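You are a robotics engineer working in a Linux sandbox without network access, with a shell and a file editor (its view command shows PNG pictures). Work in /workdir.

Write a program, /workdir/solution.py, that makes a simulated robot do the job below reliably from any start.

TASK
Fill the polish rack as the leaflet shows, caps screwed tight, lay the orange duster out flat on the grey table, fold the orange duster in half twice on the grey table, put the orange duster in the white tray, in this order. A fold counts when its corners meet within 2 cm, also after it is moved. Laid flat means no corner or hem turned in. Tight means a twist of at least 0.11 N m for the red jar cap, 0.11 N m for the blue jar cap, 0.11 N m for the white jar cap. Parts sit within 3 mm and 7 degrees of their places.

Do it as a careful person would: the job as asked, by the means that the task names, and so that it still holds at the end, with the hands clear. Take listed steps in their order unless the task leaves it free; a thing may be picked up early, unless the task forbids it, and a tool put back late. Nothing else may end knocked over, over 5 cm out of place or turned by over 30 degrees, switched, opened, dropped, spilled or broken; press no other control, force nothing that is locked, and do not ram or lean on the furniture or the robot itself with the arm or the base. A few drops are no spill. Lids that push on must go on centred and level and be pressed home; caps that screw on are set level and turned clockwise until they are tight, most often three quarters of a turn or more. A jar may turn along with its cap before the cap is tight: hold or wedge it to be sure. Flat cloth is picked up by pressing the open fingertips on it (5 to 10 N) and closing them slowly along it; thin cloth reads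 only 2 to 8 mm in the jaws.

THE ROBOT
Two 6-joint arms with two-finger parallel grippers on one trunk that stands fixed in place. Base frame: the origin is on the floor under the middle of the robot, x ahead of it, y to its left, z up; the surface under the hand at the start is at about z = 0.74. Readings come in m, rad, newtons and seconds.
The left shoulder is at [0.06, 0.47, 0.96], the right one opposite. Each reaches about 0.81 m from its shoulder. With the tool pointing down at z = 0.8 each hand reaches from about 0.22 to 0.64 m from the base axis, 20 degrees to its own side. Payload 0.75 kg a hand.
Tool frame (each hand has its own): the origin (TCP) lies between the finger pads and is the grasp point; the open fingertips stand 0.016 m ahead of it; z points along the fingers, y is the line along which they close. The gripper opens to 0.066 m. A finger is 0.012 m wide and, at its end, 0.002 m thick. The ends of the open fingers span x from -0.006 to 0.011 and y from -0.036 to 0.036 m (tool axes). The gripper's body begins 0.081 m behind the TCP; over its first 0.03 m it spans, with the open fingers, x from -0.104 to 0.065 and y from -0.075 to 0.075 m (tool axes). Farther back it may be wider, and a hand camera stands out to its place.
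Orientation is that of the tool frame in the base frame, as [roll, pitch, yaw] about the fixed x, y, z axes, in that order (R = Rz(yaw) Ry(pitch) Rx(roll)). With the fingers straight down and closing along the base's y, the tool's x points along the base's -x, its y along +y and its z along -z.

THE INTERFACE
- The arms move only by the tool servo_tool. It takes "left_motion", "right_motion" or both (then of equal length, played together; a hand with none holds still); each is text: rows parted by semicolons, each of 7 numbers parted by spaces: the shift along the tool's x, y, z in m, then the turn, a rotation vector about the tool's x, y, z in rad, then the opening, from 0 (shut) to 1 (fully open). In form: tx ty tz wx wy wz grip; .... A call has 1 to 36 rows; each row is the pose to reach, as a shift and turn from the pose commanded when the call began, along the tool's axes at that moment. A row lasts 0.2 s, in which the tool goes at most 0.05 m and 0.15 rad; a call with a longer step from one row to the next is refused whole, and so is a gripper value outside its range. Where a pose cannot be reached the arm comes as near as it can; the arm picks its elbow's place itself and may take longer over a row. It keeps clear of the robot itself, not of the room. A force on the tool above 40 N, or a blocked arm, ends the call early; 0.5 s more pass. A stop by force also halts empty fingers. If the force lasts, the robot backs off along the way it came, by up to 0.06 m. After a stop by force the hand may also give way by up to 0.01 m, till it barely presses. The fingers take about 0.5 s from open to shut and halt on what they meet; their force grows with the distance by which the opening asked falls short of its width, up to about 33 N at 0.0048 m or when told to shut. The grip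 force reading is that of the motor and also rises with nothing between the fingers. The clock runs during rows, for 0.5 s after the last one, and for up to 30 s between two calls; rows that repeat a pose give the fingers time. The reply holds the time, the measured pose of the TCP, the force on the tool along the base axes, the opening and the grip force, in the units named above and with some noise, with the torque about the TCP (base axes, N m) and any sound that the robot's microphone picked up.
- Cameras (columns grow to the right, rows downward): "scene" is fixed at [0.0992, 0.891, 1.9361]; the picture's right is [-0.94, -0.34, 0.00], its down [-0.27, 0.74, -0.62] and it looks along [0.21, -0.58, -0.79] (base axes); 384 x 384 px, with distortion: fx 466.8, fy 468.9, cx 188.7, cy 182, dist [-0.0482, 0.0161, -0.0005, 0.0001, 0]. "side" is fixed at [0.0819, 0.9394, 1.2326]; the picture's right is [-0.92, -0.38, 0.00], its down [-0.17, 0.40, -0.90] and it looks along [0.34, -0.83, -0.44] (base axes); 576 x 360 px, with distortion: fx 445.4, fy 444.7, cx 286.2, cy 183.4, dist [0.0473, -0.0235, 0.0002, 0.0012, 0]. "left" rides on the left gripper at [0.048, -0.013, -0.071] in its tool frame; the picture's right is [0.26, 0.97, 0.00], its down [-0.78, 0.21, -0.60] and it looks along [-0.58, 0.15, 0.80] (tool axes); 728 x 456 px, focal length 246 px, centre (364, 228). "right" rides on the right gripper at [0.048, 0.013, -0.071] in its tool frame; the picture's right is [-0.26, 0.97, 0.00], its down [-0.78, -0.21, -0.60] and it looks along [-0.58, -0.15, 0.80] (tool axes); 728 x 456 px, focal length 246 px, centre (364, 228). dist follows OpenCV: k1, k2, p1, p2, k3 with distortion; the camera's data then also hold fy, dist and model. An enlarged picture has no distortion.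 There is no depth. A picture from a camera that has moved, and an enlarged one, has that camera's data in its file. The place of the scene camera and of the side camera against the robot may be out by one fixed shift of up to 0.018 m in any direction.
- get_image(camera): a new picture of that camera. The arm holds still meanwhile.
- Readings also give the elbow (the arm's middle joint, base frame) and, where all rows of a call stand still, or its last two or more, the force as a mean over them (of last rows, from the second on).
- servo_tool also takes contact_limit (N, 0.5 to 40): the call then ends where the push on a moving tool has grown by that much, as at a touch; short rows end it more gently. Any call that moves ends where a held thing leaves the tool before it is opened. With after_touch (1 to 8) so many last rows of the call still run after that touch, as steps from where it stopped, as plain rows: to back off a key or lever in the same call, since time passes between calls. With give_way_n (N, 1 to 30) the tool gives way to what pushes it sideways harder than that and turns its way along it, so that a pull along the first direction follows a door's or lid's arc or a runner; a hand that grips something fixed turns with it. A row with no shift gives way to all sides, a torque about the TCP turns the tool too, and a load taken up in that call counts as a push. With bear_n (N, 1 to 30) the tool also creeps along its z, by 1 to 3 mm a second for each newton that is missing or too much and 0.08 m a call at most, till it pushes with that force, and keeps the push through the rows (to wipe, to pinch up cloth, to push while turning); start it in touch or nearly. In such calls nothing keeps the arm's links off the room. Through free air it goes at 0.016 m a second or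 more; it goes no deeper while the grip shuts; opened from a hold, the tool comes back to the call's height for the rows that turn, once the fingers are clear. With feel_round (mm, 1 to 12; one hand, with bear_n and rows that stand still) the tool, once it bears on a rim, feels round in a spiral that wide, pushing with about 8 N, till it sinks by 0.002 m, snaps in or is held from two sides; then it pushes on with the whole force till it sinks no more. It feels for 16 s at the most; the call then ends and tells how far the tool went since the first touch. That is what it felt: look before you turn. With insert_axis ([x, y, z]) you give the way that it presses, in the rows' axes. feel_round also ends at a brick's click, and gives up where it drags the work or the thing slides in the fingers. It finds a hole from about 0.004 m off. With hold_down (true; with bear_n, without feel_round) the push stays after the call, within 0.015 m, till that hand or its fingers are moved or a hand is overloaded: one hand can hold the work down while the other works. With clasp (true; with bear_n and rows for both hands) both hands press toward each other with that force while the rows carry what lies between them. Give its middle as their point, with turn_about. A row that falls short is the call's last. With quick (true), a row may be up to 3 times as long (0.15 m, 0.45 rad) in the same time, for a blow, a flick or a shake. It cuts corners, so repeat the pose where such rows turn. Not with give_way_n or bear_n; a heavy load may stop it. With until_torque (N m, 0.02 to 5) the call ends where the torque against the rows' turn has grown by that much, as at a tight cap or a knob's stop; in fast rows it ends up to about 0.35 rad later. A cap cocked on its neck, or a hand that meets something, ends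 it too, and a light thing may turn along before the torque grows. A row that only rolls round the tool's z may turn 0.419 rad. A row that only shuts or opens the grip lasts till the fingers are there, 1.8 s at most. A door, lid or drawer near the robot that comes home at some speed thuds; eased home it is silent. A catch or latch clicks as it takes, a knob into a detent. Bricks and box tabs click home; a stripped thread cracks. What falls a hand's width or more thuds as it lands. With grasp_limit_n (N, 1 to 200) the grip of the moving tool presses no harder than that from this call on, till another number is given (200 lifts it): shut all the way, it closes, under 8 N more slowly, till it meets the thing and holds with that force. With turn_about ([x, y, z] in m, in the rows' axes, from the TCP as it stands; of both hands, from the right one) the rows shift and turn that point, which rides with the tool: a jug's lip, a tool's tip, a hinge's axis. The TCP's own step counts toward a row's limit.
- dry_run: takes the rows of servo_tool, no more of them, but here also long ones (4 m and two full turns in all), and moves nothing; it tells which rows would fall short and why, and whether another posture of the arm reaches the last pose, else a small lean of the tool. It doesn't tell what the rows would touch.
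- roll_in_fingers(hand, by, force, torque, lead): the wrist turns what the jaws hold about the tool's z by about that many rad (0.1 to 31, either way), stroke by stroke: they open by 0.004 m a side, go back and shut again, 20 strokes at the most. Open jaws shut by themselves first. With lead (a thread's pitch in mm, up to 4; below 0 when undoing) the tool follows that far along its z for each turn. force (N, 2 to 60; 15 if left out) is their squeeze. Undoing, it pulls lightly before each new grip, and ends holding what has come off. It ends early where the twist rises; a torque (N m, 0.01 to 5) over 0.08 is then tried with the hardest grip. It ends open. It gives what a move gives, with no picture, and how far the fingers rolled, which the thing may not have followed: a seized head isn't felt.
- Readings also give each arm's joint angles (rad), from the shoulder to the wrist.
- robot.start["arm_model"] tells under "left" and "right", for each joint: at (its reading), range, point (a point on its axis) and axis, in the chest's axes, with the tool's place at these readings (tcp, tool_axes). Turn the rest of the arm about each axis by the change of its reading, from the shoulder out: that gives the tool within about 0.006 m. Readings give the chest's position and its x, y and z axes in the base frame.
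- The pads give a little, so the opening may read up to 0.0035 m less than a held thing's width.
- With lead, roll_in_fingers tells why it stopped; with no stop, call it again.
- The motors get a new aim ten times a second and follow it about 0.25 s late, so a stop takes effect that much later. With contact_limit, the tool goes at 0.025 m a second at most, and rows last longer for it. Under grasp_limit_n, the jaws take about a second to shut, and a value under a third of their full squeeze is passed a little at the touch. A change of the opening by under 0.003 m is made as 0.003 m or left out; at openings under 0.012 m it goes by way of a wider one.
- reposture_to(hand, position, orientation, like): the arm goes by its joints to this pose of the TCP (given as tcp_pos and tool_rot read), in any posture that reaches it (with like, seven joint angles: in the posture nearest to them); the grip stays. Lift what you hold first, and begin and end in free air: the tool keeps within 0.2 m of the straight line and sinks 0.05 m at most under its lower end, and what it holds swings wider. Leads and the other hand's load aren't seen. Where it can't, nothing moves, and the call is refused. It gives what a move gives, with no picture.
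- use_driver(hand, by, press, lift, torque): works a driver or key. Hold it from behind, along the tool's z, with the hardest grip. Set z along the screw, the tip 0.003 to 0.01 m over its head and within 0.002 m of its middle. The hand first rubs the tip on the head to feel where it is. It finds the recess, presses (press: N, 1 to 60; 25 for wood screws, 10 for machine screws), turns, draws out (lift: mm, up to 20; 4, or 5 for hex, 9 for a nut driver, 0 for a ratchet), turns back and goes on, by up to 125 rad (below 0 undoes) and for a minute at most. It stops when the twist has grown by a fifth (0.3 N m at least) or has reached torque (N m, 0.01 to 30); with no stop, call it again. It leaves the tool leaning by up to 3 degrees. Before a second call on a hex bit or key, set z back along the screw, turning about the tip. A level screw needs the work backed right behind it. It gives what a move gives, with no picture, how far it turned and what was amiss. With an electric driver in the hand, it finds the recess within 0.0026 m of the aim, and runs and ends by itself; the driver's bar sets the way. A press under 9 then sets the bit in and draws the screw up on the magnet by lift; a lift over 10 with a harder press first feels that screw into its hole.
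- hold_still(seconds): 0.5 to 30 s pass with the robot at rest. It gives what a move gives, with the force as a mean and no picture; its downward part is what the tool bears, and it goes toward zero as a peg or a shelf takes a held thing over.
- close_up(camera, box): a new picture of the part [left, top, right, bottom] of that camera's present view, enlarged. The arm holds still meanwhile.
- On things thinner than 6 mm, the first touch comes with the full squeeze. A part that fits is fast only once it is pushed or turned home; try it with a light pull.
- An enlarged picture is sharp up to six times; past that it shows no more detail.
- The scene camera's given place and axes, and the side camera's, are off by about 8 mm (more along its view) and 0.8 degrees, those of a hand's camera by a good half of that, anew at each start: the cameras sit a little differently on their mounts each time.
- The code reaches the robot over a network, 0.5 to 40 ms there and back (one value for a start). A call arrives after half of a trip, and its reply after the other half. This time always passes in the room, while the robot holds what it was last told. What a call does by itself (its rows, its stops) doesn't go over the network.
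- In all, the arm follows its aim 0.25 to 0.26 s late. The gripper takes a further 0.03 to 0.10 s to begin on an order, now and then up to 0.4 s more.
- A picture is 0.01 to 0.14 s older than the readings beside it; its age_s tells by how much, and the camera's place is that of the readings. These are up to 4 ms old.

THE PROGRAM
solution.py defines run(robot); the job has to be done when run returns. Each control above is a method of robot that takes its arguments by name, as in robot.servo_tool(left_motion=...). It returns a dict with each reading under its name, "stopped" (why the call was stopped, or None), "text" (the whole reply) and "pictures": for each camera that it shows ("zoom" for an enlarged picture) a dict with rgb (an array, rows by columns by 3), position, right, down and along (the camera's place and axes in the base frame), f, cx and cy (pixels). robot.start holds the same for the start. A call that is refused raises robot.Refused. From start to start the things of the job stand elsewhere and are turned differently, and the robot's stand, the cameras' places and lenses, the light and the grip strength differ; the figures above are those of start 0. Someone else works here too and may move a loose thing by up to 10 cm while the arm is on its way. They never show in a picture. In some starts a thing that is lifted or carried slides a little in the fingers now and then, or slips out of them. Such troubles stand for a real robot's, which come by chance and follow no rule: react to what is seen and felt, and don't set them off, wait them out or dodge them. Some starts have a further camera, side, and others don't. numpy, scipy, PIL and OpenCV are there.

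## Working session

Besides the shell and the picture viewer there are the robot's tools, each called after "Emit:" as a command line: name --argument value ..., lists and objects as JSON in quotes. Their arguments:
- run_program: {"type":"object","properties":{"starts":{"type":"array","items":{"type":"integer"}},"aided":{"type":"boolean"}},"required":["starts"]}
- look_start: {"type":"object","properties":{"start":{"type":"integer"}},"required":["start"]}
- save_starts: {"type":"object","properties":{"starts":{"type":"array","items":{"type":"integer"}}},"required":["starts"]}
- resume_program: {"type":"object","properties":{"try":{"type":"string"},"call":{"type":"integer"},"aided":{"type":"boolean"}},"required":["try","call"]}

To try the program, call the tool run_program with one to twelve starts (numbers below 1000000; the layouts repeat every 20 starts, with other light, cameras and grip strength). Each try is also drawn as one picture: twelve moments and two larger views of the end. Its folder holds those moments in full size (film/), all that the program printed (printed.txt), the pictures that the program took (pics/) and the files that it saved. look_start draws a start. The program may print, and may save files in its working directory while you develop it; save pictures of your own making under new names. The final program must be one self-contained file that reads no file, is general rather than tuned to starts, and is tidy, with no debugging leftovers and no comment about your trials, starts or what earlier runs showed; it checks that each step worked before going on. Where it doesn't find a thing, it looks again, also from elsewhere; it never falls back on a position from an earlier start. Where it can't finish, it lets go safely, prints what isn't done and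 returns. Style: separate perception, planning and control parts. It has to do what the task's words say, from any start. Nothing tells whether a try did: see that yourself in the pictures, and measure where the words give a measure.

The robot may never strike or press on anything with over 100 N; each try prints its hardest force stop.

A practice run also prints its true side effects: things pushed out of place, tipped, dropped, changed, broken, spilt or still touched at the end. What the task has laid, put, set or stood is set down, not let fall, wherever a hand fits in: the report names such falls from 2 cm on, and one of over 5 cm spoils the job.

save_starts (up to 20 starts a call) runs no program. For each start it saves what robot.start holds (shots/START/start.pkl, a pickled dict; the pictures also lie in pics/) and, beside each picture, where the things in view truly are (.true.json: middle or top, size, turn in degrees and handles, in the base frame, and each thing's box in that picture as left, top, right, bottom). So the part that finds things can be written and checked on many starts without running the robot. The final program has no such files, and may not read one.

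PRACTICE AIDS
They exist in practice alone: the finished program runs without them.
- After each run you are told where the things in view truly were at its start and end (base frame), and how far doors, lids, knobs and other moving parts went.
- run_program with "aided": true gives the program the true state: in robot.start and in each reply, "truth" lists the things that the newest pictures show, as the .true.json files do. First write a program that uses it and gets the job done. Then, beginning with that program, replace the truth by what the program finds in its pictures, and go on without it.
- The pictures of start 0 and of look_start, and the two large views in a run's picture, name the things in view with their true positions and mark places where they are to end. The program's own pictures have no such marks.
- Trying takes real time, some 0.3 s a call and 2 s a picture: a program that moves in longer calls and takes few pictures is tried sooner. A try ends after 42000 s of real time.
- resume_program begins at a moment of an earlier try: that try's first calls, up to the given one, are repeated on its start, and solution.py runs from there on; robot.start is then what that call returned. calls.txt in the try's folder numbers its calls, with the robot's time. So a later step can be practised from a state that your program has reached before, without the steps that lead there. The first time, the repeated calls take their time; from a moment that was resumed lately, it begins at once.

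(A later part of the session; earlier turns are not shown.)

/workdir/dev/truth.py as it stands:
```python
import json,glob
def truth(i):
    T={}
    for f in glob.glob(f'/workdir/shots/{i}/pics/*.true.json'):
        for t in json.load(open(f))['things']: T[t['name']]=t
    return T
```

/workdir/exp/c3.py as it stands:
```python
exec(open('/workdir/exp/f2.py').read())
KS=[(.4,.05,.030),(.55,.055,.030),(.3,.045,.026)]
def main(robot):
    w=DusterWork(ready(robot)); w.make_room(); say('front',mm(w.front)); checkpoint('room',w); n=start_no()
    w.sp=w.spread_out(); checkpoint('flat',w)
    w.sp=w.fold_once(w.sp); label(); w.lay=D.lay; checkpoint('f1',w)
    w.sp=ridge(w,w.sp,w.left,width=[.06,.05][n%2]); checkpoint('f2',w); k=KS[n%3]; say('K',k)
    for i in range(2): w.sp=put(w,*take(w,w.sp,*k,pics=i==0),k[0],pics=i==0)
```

View /workdir/view/m.png

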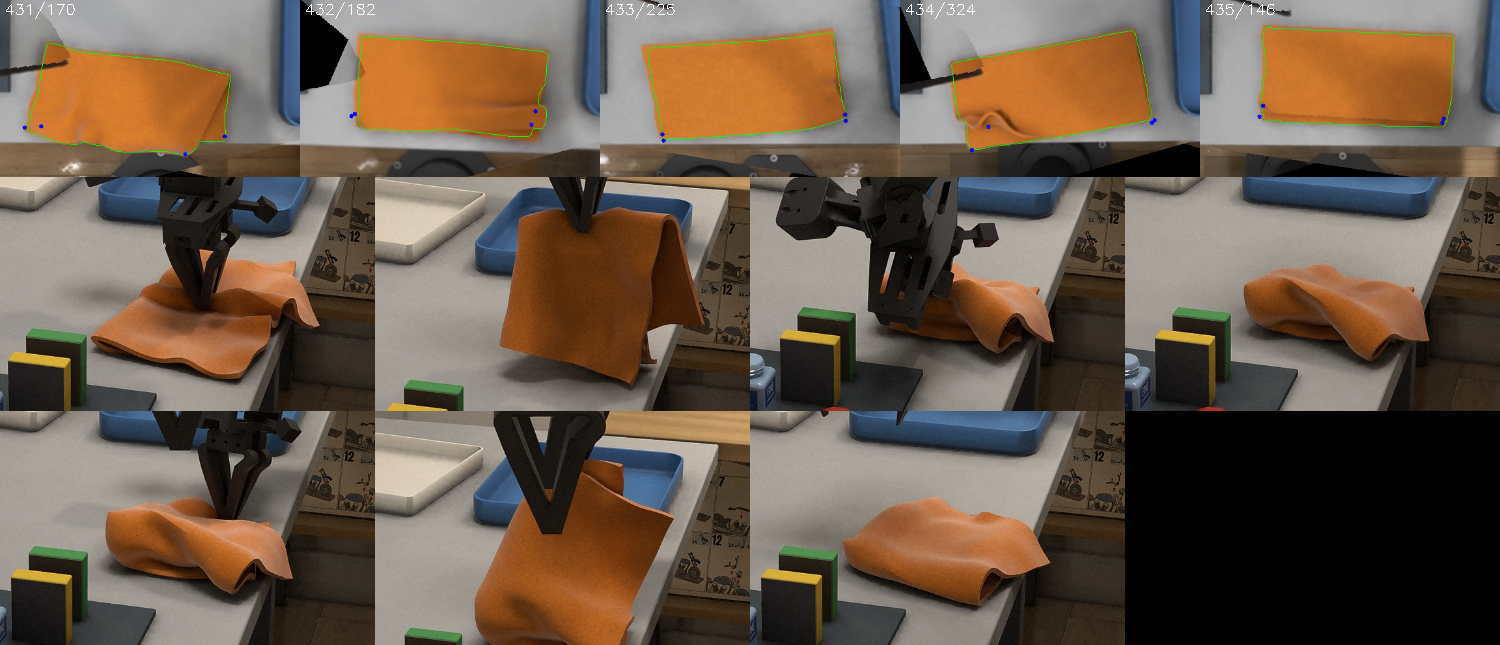

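```bash
cd /workdir && wc -l src/*.py exp/f2.py exp/c3.py exp/ck.py dev/harness.py && cat src/l_cloth_job.py
```

```text
   125 src/a_geometry.py
   269 src/b_control.py
   293 src/c_views.py
    71 src/d_rack.py
   157 src/e_parts.py
    39 src/f_table.py
   110 src/g_cloth.py
    75 src/h_plan.py
   123 src/i_grips.py
   110 src/i_hands.py
    82 src/j_job.py
   271 src/k_rack_job.py
   286 src/l_cloth_job.py
    38 exp/f2.py
     8 exp/c3.py
    31 exp/ck.py
    75 dev/harness.py
  2163 total
ROOM = 0.385
MAT_SIZE = (0.27, 0.29, MAT - TABLE)
# The hands' way when they lay the duster down, as distance to go and height: its lower hem is dragged out first.
DRAW = [(0.275, 0.235), (0.235, 0.215), (0.19, 0.19), (0.15, 0.15), (0.11, 0.11), (0.075, 0.075), (0.04, 0.04), (0.0, 0.016)]


class DusterWork:
    """Lays the duster out flat between the mat and the dish, folds it twice and puts it in the tray."""

    def __init__(self, bench):
        self.bench, self.body = bench, bench.body
        self.left, self.right = self.arms = bench.body.arms
        self.mat = self.dish_home = self.front = None

    def boxes(self):
        placed = [(self.bench.rack, RACK_SIZE), (self.bench.rack @ pose(position=POCKET_X * X), (0.046, 0.245, 0.068)),
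                  (self.mat, MAT_SIZE), (self.bench.dish, DISH.size), (self.bench.tray, TRAY.size)]
        return [box for box in placed if box[0] is not None]

    def zone(self):
        return along_outline(rectangle(self.front[0] + SIDE / 2, self.front[1], 0.32, 0.3, TABLE), 0.05)[0]

    def free_corner(self):
        """Where the table's near edge meets the line of the mat's right edge."""
        for side, aside in itertools.product((None, X, -Y), (0.23, 0.3)):
            start = at_height(self.bench.rack[:3, 3], TABLE) - [0.13, aside - 0.04, 0]
            view = self.bench.view_of(self.left, start + rectangle(-0.06, 0.02, 0.24, 0.2, 0), side)
            runs = [bare_run(view, start, direction) for direction in (-X, Y)]
            if None not in runs and 0.05 < runs[0] < 0.3 and runs[1] < aside - 0.04:
                return start + [-runs[0], runs[1], 0]
        raise Setback("the free part of the table was not found")

    def slide_dish(self, y):
        """Hooks the open fingers behind the dish's rim and draws it sideways, stopping short of the tray."""
        for _ in range(3):
            shift = y - self.bench.dish[1, 3]
            rim = along_outline(DISH.box()[:4], 0.01)[0] + 0.01 * Z
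            while abs(shift) > 0.012 and clearance(apply(self.bench.dish, rim) + shift * Y, [(self.bench.tray, TRAY.size)]) < 0.004:
                shift -= 0.004 * np.sign(shift)
            if abs(shift) < 0.015:
                return
            way = self.bench.dish[:3, 1] * np.sign(self.bench.dish[1, 1] * shift)
            tip = self.bench.dish[:3, 3] + (DISH.size[1] / 2 - 0.022) * way + 0.016 * Z
            hook = cheapest({self.right: pinch_stances(self.right, tip, np.cross(Z, way), 0, 0, [])})[0][self.right]
            self.body.move({self.right: shifted(hook, 0.06 * Z)}, grip=0.8)
            self.body.move({self.right: hook}, speed=0.06)
            self.glide({self.right: [(tip + 0.011 * way + shift * Y, yaw_of(hook), lean_of(hook))]}, speed=0.05)
            self.withdraw({self.right: -0.3 * way})
            self.bench.dish = self.bench.locate(DISH, self.bench.dish[:3, 3] + shift * Y)

    def make_room(self):
        """Finds the place for the duster, and slides the dish aside if that is too narrow."""
        corner = self.free_corner()
        self.bench.dish = self.dish_home = self.bench.locate(DISH, self.bench.dish[:3, 3])
        self.bench.tray = self.bench.locate(TRAY, corner + [0.39, -0.52, 0])
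        self.mat = pose(position=corner + [0.21, MAT_SIZE[1] / 2, 0])

        def gap():
            return corner[1] - apply(self.bench.dish, DISH.box())[:, 1].max()

        if gap() < ROOM - 0.025:
            self.slide_dish(self.bench.dish[1, 3] + gap() - ROOM)
        self.front = corner + [0.025, -min(0.205, gap() / 2 + 0.01), 0]

    def survey(self, points=None, z=TABLE + THICKNESS):
        """The duster's outline, from views of both hands, until all of it has been seen."""
        points, views = self.zone() if points is None else points, []
        for arm in [self.right, self.left] * 3:
            if norm((np.mean(points, axis=0) - arm.shoulder)[:2]) < 0.78:
                views.append(self.bench.view_of(arm, points))
            spread = Spread(views, z) if views else None
            if spread is None or spread.area < 0.1 * SIDE ** 2:
                points = along_outline(rectangle(self.front[0] + 0.2, 0.25 * arm.sense, 0.4, 0.5, TABLE), 0.06)[0]
            elif len(views) > 1 and not len(spread.unseen):
                return spread
            else:
                points = np.vstack([spread.unseen[::3], spread.outline[::100 if len(spread.unseen) else 20]])
        if spread.area < 0.1 * SIDE ** 2:
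            raise Setback("the duster was not found")
        return spread

    def glide(self, ways, **options):
        """Takes the fingertips through waypoints, each a point with a yaw and the lean that is wished there."""
        paths = {arm: [] for arm in ways}
        for waypoints in zip(*ways.values()):
            options_now = {arm: stances(arm, *waypoint, self.boxes(), 60 if len(ways) > 1 else 1)
                           for arm, waypoint in zip(ways, waypoints)}
            for arm, frame in cheapest(options_now)[0].items():
                paths[arm].append(frame)
        for _ in range(3):
            stopped = self.body.follow(paths, **options)
            if not stopped:
                return
            if "left the tool" not in stopped:
                break
            self.check_hold(ways)
            passed = np.argmin([norm(frame[:3, 3] - arm.tool[:3, 3]) for frame in paths[arm]])
            paths = {arm: frames[passed:] for arm, frames in paths.items()}
        raise Setback("a move with the duster was cut short")

    def withdraw(self, aways):
        """Takes the hands up and a little to the side."""
        self.glide({arm: [(tip_of(arm.tool) + step, yaw_of(arm.tool), lean_of(arm.tool))
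                          for step in (0.015 * away + 0.02 * Z, 0.025 * away + 0.08 * Z)] for arm, away in aways.items()}, speed=0.12)

    def hover(self, goals, height=0.06, opening=FULL_OPENING):
        others = {arm: parking(arm) for arm in self.arms if arm not in goals}
        self.body.move({arm: shifted(frame, height * Z) for arm, frame in goals.items()} | others, grip=opening / FULL_OPENING)

    def pinch(self, goals, width, depth, thickest):
        """Presses the open fingertips down and closes them slowly along the cloth."""
        goals = {arm: shifted(frame, (TABLE - apply(frame, [[0, y, FINGERTIP] for y in (-width / 2, width / 2)])[:, 2].min()) * Z)
                 for arm, frame in goals.items()}
        self.body.move({arm: shifted(frame, 0.03 * Z) for arm, frame in goals.items()}, speed=0.1, grip=width / FULL_OPENING)
        self.body.move({arm: shifted(frame, 0.012 * Z) for arm, frame in goals.items()}, speed=0.08)
        self.body.move({arm: shifted(frame, -depth * Z) for arm, frame in goals.items()}, speed=0.05, rest=1, pressing=True)
        closing = [[0, 0, 0, 0, 0, 0, gap / FULL_OPENING] for gap in [*np.arange(width - 0.008, 0.012, -0.008), 0, 0]]
        if self.body.servo({arm: closing for arm in goals}, grasp_limit_n=FULL_FORCE)["stopped"]:
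            self.body.set_grip(list(goals), 0)
        self.check_hold(goals, thickest)

    def check_hold(self, arms, thickest=0.03):
        for arm in arms:
            if not 0.0012 < arm.opening < thickest:
                raise Setback(f"the {arm.side} hand has no good hold of the duster")

    def let_go(self):
        """Lowers what the hands hold onto the table, opens them and lifts them clear."""
        holding = [arm for arm in self.arms if arm.grip == 0 and arm.opening > 0.0012 and tip_of(arm.tool)[2] > TABLE + 0.05]
        if holding:
            self.glide({arm: [(at_height(tip_of(arm.tool), TABLE + 0.045), yaw_of(arm.tool), UPRIGHT)] for arm in holding}, speed=0.1)
        self.body.set_grip(self.arms, 0.045)
        low = [arm for arm in self.arms if tip_of(arm.tool)[2] < TABLE + 0.08]
        if low:
            self.withdraw({arm: UPRIGHT for arm in low})

    def draw_out(self, arm):
        """Lifts the duster by the hand that holds it, and lays it down in a line that runs away from the robot."""
        yaw = yaw_of(arm.tool)

        def over(x, z):
            return within_reach(arm, self.front + [x + 0.01, arm.sense * (0.08 - 0.55 * x), z]), yaw, UPRIGHT

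        self.glide({arm: [(at_height(tip_of(arm.tool), TABLE + height), yaw, UPRIGHT) for height in (0.2, 0.38)]})
        self.check_hold([arm])
        self.glide({arm: [over(0.03, 0.38)]}, rest=2)
        self.glide({arm: [over(*step) for step in ((0.05, 0.3), (0.1, 0.22), (0.15, 0.14), (0.21, 0.07), (0.26, 0.035))]}, speed=0.15)
        self.body.set_grip([arm], 0.035)
        self.withdraw({arm: UPRIGHT})

    def take_from(self, box, attempt):
        """Takes the duster out of the dish or the tray, if it lies there; later attempts reach deeper, nearer its middle."""
        heap = Spread([self.bench.view_of(self.right, apply(box, DISH.box(0.04)))], TABLE + 0.03)
        if heap.area < 0.05 * SIDE ** 2 or np.abs(apply(inv(box), heap.centre)[:2]).max() > 0.11:
            return False
        outward = heap.outline[np.argmax(norm(heap.outline - heap.centre))] - heap.centre
        local = np.clip(apply(inv(box), heap.centre + 0.4 * 0.6 ** attempt * outward), -0.062, 0.062)
        tip = at_height(apply(box, local), TABLE + max(0.005, 0.011 - 0.003 * attempt))
        goals = cheapest({self.right: pinch_stances(self.right, tip, np.cross(outward, Z), 0.8, 0, self.boxes()[:2])})[0]
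        self.hover(goals, 0.09, 0.05)
        self.body.move(goals, speed=0.06, pressing=True)
        self.body.set_grip([self.right], 0, 4, grasp_limit_n=FULL_FORCE)
        self.check_hold(goals)
        self.draw_out(self.right)
        return True

    def take_by_one_hand(self, spread):
        """Pinches the likeliest corner in reach, or else the duster's middle, and draws the duster out from there."""
        indices, likeness = spread.tips()
        handles = [spread.handle(index, True) for index in indices[np.argsort(-likeness)][:3]] + [(at_height(spread.centre, TABLE), Y, 1.5)]
        for handle in handles:
            arm = min(self.arms, key=lambda arm: norm(arm.shoulder - handle[0]))
            try:
                goals = cheapest({arm: pinch_stances(arm, *handle, PINCH_WIDTH, self.boxes(), 0, (0, 0.15))})[0]
            except Setback:
                continue
            self.hover(goals)
            self.pinch(goals, PINCH_WIDTH, 0.005, 0.04)
            return self.draw_out(arm)
        raise Setback("the duster lies out of reach")

    def lay_by_hem(self, goals, length, offset):
        """Lifts the duster by a hem in both hands, lets it hang out, and draws it onto the table toward the robot."""
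        self.hover(goals)
        self.pinch(goals, PINCH_WIDTH, 0.005, 0.014)
        tips, yaws = {arm: tip_of(arm.tool) for arm in goals}, {arm: yaw_of(arm.tool) for arm in goals}
        span, middle = tips[self.left] - tips[self.right], sum(tips.values()) / 2
        turn, height = wrap(np.pi / 2 - bearing(span)), 0.29 if abs(offset) < 0.01 else 0.33
        twists = {arm: wrap(np.pi / 2 - yaws[arm] - turn, np.pi) + 0.2 * arm.sense for arm in goals}

        def waypoint(arm, centre, share=1.0, landing=0.0):
            gap = norm(span) + min(1, 3 * share) * max(0, length - norm(span))
            toward = arm.sense * heading(bearing(span) + share * turn)
            lean = (0.35 * share + 4 * max(0, 0.21 - gap)) * toward
            return (centre - gap / 2 * toward, yaws[arm] + share * turn + (share + landing) / 2 * twists[arm],
                    lean + landing * (0.65 * heading(0.2 * arm.sense) - 0.35 * toward))

        end = self.front + [0.014, offset, 0]
        run = min(within_reach(arm, waypoint(arm, end + [0.3, 0, height])[0])[0] for arm in goals) - end[0]
        top = end + [run, 0, height]
        lift = [(middle + (top - middle) * [share ** 2, share ** 2, np.sin(share * np.pi / 2)], share) for share in np.arange(1, 8) / 7]
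        self.glide({arm: [waypoint(arm, *step) for step in lift] for arm in goals}, speed=0.15, rest=3)
        self.check_hold(goals)
        draw = [(end + [x * run / 0.3, 0, z], 1, min(1, 1.15 - 4 * x)) for x, z in DRAW]
        self.glide({arm: [waypoint(arm, *step) for step in draw] for arm in goals}, speed=0.12)
        self.open_on_table({arm: -heading(0.2 * arm.sense) for arm in goals})

    def open_on_table(self, aways):
        """Opens the hands that have laid a hem down, and draws them back over it."""
        self.body.move({arm: shifted(arm.tool, 0.004 * Z) for arm in aways}, speed=0.02, grip=0.035 / FULL_OPENING, rest=2)
        self.withdraw(aways)

    def lies_ready(self, spread):
        """Whether the duster lies flat, square to the robot and on its place."""
        far_left, far_right, near_left, near_right = spread.corners()
        return (spread.is_rectangle(SIDE, SIDE, 0.011) and abs(bearing(far_left + far_right - near_left - near_right)) < 0.3
                and np.all(np.abs((near_left + near_right) / 2 - self.front)[:2] < 0.03))

    def spread_out(self):
        """Takes the duster from where it is and lays it out again and again, until it is flat."""
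        boxes, takes, failed = [self.bench.dish], 0, False
        for attempt in range(20):
            try:
                if boxes and self.take_from(boxes[0], takes):
                    takes = 0
                boxes = []
                spread = self.survey()
                if self.lies_ready(spread):
                    return spread
                boxes = [box for box in (self.bench.dish, self.bench.tray) if np.abs(apply(inv(box), spread.centre)[:2]).max() < 0.1]
                plan = not boxes and not failed and plan_hem_pinch(self.arms, spread, self.boxes())
                if plan:
                    self.lay_by_hem(*plan)
                elif not boxes:
                    self.take_by_one_hand(spread)
                failed = False
            except Setback as setback:
                print(f"Trying again, as {setback}.")
                takes, failed = takes + bool(boxes), not failed
                self.let_go()
        raise Setback("the duster would not lie flat")

    def corner_in_view(self, arm, point, within):
        return Spread([self.body.look(arm, [point], 0.06)]).corner_near(point, within)

    def fold_once(self, spread, stagger=0.0):
        """Takes the far corners to the near ones, and lays them `stagger` to the left of these."""
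        corners = spread.corners()
        centre, sources, targets = corners.mean(axis=0), dict(zip(self.arms, corners[:2])), dict(zip(self.arms, corners[2:]))
        inward = {arm: unit(centre - sources[arm]) for arm in self.arms}
        goals = cheapest({arm: pinch_stances(arm, at_height(sources[arm] + 0.034 * inward[arm], TABLE), inward[arm], 0.7, 0.044,
                                             self.boxes(), -arm.sense * np.pi / 2, (0, 0.12)) for arm in self.arms})[0]
        self.hover(goals)
        for arm in goals:
            corner = self.corner_in_view(arm, sources[arm], 0.025)
            if corner is None:
                raise Setback("a corner of the duster is not where it was")
            goals[arm] = shifted(goals[arm], corner - sources[arm])
        self.pinch(goals, 0.044, 0.005, 0.006)
        holds = {arm: (tip_of(arm.tool), yaw_of(arm.tool)) for arm in goals}

        def arc(shares):
            leftward = unit(targets[self.left] - targets[self.right])
            away, ways = np.cross(leftward, Z), {}
            for arm, (tip, yaw) in holds.items():
                end = at_height(targets[arm] + 0.018 * away + (stagger + 0.008 * arm.sense) * leftward, TABLE + 0.014)
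                turn = 2 * wrap(bearing(leftward) - yaw, np.pi)
                ways[arm] = [(tip + share * (end - tip) + 0.085 * np.sin(np.pi * share ** 0.75) * Z, yaw + np.clip(1.25 * share - 0.15, 0, 1) * turn,
                              0.4 * share * unit(away + arm.sense * leftward)) for share in shares]
            return ways

        unseen = list(goals)
        for shares in ([0.05, 0.15, 0.3, 0.45, 0.6], [0.72], [0.82, 0.92]):
            for arm in list(unseen) if shares[0] > 0.6 else []:
                corner = self.corner_in_view(arm, targets[arm] + 0.01 * X, 0.04)
                if corner is not None:
                    targets[arm] = corner
                    unseen.remove(arm)
            self.glide(arc(shares), speed=0.12)
            self.check_hold(goals)
        self.glide(arc([1]), speed=0.06)
        self.open_on_table({arm: unit(targets[arm] - centre) for arm in goals})
        return self.survey(along_outline(rectangle(*((centre + sum(targets.values()) / 2) / 2)[:2], 0.18, 0.3, TABLE), 0.05)[0],
                           TABLE + 2 * THICKNESS)
```

```bash
cd /workdir && cat exp/f2.py exp/c3.py exp/ck.py && cat src/j_job.py
```

```text
exec(open('/workdir/exp/ck.py').read())
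def label():
    C=C4(); o=np.argsort(-C[:,1]); L=sorted(o[:2],key=lambda i:C[i,2]); R=sorted(o[2:],key=lambda i:C[i,2]); D.lay=[L[1],L[0],R[0],R[1]]
def offs(tag,out=None):
    C=C4()[D.lay]; t=D.truth['orange duster']; k=np.array(t['centre'])-C.mean(0); b=bearing(-k)
    out=heading(b+np.pi/4) if out is None else out; d=C-C[0]
    say('OFFS',tag,'out',I(d@out)[1:],'near',I(d@np.cross(out,Z))[1:],'z',I(C[:,2]-.743),'max',I(norm(C[:,None]-C).max()),'top',t['top_z'])
def strip(w,z=TABLE+.008,n=.3):
    return w.survey(along_outline(rectangle(w.front[0]+.07,w.front[1],.18,n,TABLE),.05)[0],z)
def ridge(w,sp,arm,e=0,width=.06,along=.06,depth=.002,lean=.7,pics=1):
    FL,FR,NL,NR=sp.corners(); left=unit(NL-NR); away=np.cross(left,Z); way=-arm.sense*left
    p=at_height((NL+NR)/2+along*away+e*way,TABLE)
    G=cheapest({arm:pinch_stances(arm,p+width/2*way,way,0,width,w.boxes())})[0]; w.hover(G); say(describe(G[arm]))
    w.pinch(G,width,depth,.03); yaw=yaw_of(arm.tool); p=at_height(tip_of(arm.tool),TABLE)
    if pics: snap(w.body,'side',p+.02*Z,.17)
    w.glide({arm:[(p+z*Z,yaw,lean_of(arm.tool)) for z in(.06,.15)]},speed=.1,rest=2); w.check_hold([arm])
    if pics: snap(w.body,'side',p+.07*Z,.17)
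    w.glide({arm:[(p+d*way+z*Z,yaw,-l*lean*way) for d,z,l in((.005,.12,.1),(.03,.09,.4),(.06,.06,.7),(.09,.035,1),(.105,.022,1))]},speed=.08); say('end',describe(arm.tool),I(tip_of(arm.tool)))
    if pics: snap(w.body,'side',p+.05*way+.02*Z,.17)
    w.open_on_table({arm:way}); sp=w.survey(along_outline(rectangle(*(p+.055*way)[:2],.17,.17,TABLE),.04)[0],TABLE+.012); offs('fold2',-way)
    if pics: snap(w.body,'side',p+.05*way+.02*Z,.17)
    return sp
def take(w,sp,tilt,width,inner,along=.045,depth=.004,pics=1):
    arm=w.right; FL,FR,NL,NR=sp.corners(); away=unit(FR-NR); inward=np.cross(Z,away)
    P=sp.outline; q=NR+along*away; P=P[(np.abs((P-q)@away)<.006)&(norm(P-q)<.03)]; q=P.mean(0)
    G=cheapest({arm:pinch_stances(arm,at_height(q+(inner+width/2*(1-np.cos(tilt)))*inward,TABLE+.01),inward,0,width,w.boxes(),0,(tilt,))})[0]; w.hover(G); say(describe(G[arm]))
    w.pinch(G,width,depth,.03); yaw=yaw_of(arm.tool); p=at_height(tip_of(arm.tool),TABLE)
    if pics: snap(w.body,'side',p+.05*inward+.02*Z,.17)
    w.glide({arm:[(p+d*inward+z*Z,yaw,l*inward) for d,z,l in((.005,.04,tilt),(.03,.1,tilt),(.07,.17,.2))]},speed=.1); w.check_hold([arm])
    if pics: snap(w.body,'side',p+.05*inward+.1*Z,.17)
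    return p,inward,yaw
def put(w,p,inward,yaw,lean,pics=1,tag='put'):
    arm=w.right
    w.glide({arm:[(p+.1*inward+.19*Z,yaw,.2*inward)]})
    w.glide({arm:[(p+d*inward+z*Z,yaw,l*inward) for d,z,l in((.095,.13,.2),(.06,.09,.35),(.025,.05,lean),(0,.02,lean))]},speed=.08); say('end',describe(arm.tool),I(tip_of(arm.tool)))
    w.open_on_table({arm:-inward}); sp=w.survey(along_outline(rectangle(*(p+.055*inward)[:2],.17,.17,TABLE),.04)[0],p[2]+.012); offs(tag,-inward)
    if pics: snap(w.body,'side',p+.05*inward+.02*Z,.17)
    return sp
exec(open('/workdir/exp/f2.py').read())
KS=[(.4,.05,.030),(.55,.055,.030),(.3,.045,.026)]
def main(robot):
    w=DusterWork(ready(robot)); w.make_room(); say('front',mm(w.front)); checkpoint('room',w); n=start_no()
    w.sp=w.spread_out(); checkpoint('flat',w)
    w.sp=w.fold_once(w.sp); label(); w.lay=D.lay; checkpoint('f1',w)
    w.sp=ridge(w,w.sp,w.left,width=[.06,.05][n%2]); checkpoint('f2',w); k=KS[n%3]; say('K',k)
    for i in range(2): w.sp=put(w,*take(w,w.sp,*k,pics=i==0),k[0],pics=i==0)
def start_no():
    import re; return int(re.search(r'start(\d+)',os.getcwd()).group(1))
_print=print
def print(*a,**k): _print(*a,**k) if k else say('PRINT',*a)
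def I(x): return np.round(np.asarray(x)*1000).astype(int).tolist()
def fl(F): return '%s y%.0f'%(mm(F[:2,3]),dg(bearing(F[:3,0])))
def describe(T): return 'y%.0f l%.0f>%.0f'%(dg(yaw_of(T)),dg(norm(lean_of(T))),dg(bearing(T[:3,2])))
def C4(): return np.array(D.truth['orange duster']['own_corners'])
def spans(sp):
    a,b,c,d=sp.corners(); return I(norm([a-c,b-d,a-b,c-d,a-d,b-c]))
def ordered(C): c=C.mean(0); return C[[np.argmax((C-c)@d) for d in ([1,1,0],[1,-1,0],[-1,1,0],[-1,-1,0])]]
_Spread=Spread.__init__
def _init(s,views,*a,**k): _Spread(s,views,*a,**k); D.views=views
Spread.__init__=_init
def _sv(sp,w,*a,**k):
    hx.dump((D.views,C4(),w),'v/%04ds.spr'%D.n); chart_png(D.views,sp,(w.front[0]-.07,w.front[1]-.22),(w.front[0]+.37,w.front[1]+.22)); c=sp.corners()
    return 'v%d a%.2f'%(len(D.views),sp.area/SIDE**2),spans(sp)[:4],'at',I((c[2]+c[3])/2-w.front)[:2],'z',I(ordered(C4())[:,2]-.743),D.truth['orange duster'].get('lies_open')
watch('survey',_sv,DusterWork)
def _pl(r,a,sp,b): return r and ([(I(tip_of(T)[:2]),describe(T)) for T in r[0].values()],I(r[1:]))
watch('plan_hem_pinch',_pl)
_ch=DusterWork.check_hold
def _check(w,arms,*a): say('hold',[(x.side[0],I(tip_of(x.tool)[2]),float(mm(x.opening)),round(x.force[2])) for x in arms]); _ch(w,arms,*a)
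DusterWork.check_hold=_check
def pairs1():
    C=C4(); out=[]
    for k in np.argsort(-C[:,1])[[0,3]]:
        o=np.argsort(norm((C-C[k])[:,:2]))[1]; lo,hi=sorted((k,o),key=lambda i:C[i,2]); out.append(I(C[hi]-C[lo]))
    return out
watch('fold_once',lambda r,w,*a,**k:('FOLD1 top-bottom L,R',pairs1()),DusterWork)
def ready(robot):
    begin(robot); b=Bench(Body(robot)); b.prepare_left(); b.prepare_right(); checkpoint('ready',b); return b
# ======================================================================================
# The job
# ======================================================================================

class Bench:
    """Knows where the rack, the dish and the tray stand, and calibrates the arms on them."""

    def __init__(self, body):
        self.body = body
        self.rack = self.dish = self.tray = None

    def view_of(self, arm, points, side=None):
        """A picture of the points from one hand, with the other one out of the way."""
        goals = {arm: vantage(arm, points, side)}
        for other in set(self.body.arms) - {arm}:
            if min(norm(other.tool[:3, 3] - place) for place in (goals[arm][:3, 3], np.mean(points, axis=0))) < 0.38:
                goals[other] = parking(other)
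        self.body.move(goals, grip=1, rest=1)
        return self.body.look(arm)

    def search_rack(self, arm):
        for y, lean in ((0.35, 0.45), (0.35, 0.2), (0.15, 0.45), (0.55, 0.45), (0.35, 0.7), (-0.05, 0.6)):
            self.body.move({arm: pose(downward(0, lean), [0.36, y, TABLE + 0.28])}, grip=1, rest=2)
            guess = RACK.guesses(self.body.look(arm), [0.5, y, MAT], 0.28)[0]
            rack = RACK.spot(self.body.look(arm, apply(guess, RACK_OUTLINE), 0.04), guess)
            if rack is not None:
                self.rack = rack_pose(*rack[:2, 3], bearing(rack[:3, 0]))
                return
        raise Setback("the rack was not found")

    def locate(self, pattern, place):
        """Finds the dish or the tray near a place, or else farther off, and measures it from over its middle."""
        for shift in ([0, 0, 0], [0, 0.15, 0], [0, -0.15, 0], [-0.12, 0, 0], [0.1, 0, 0]):
            centre = at_height(place, TABLE) + shift
            frame = find_tray(self.view_of(self.body.right, centre + pattern.box(0.05)), pattern, centre, 0.22)
            if frame is not None:
                frame = find_tray(self.view_of(self.body.right, apply(frame, pattern.box(0.015))), pattern, frame[:3, 3], 0.11)
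            if frame is not None:
                return frame
        raise Setback(f"the {pattern.name} was not found")

    def sight(self, arm, pattern, frames, free, sightings):
        """Views a pattern from many postures; tells whether one set of the arm's errors explains nearly all views."""
        misfit, earlier = [], len(sightings)
        for tool in calibration_poses(arm, pattern, frames[pattern], 10 if pattern is RACK else 7):
            if arm.reaches(tool, 0):
                self.body.move({arm: tool}, rest=3)
                view = self.body.look(arm, apply(frames[pattern], pattern.marks), 0.025 if len(sightings) > 2 else 0.06)
                frame = pattern.spot(view, frames[pattern])
                if frame is not None:
                    sightings.append((view, pattern, view.project(apply(frame, pattern.marks))))
                    misfit = calibrate(arm, sightings, frames, free)
        return len(sightings) - earlier >= (7 if pattern is RACK else 4) and np.sort(misfit)[-2] < 1.5

    def prepare_left(self):
        left, right = self.body.arms
        self.body.move({right: parking(right)})
        for _ in range(3):
            self.search_rack(left)
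            frames = {RACK: self.rack}
            if self.sight(left, RACK, frames, RACK, []):
                self.rack = frames[RACK]
                return
        raise Setback("the left arm could not be calibrated")

    def prepare_right(self):
        """The rack ties the right arm to the left one, and the dish gives it its height over the table."""
        left, right = self.body.arms
        for _ in range(3):
            self.body.move({left: parking(left)})
            frames, sightings = {RACK: self.rack}, []
            if self.sight(right, RACK, frames, None, sightings):
                frames[DISH] = self.locate(DISH, right.shoulder + [0.35, 0.17, 0])
                if self.sight(right, DISH, frames, DISH, sightings):
                    self.dish = frames[DISH]
                    self.body.move({right: parking(right)})
                    return
            self.body.move({right: parking(right)})
            self.search_rack(left)
        raise Setback("the right arm could not be calibrated")
```

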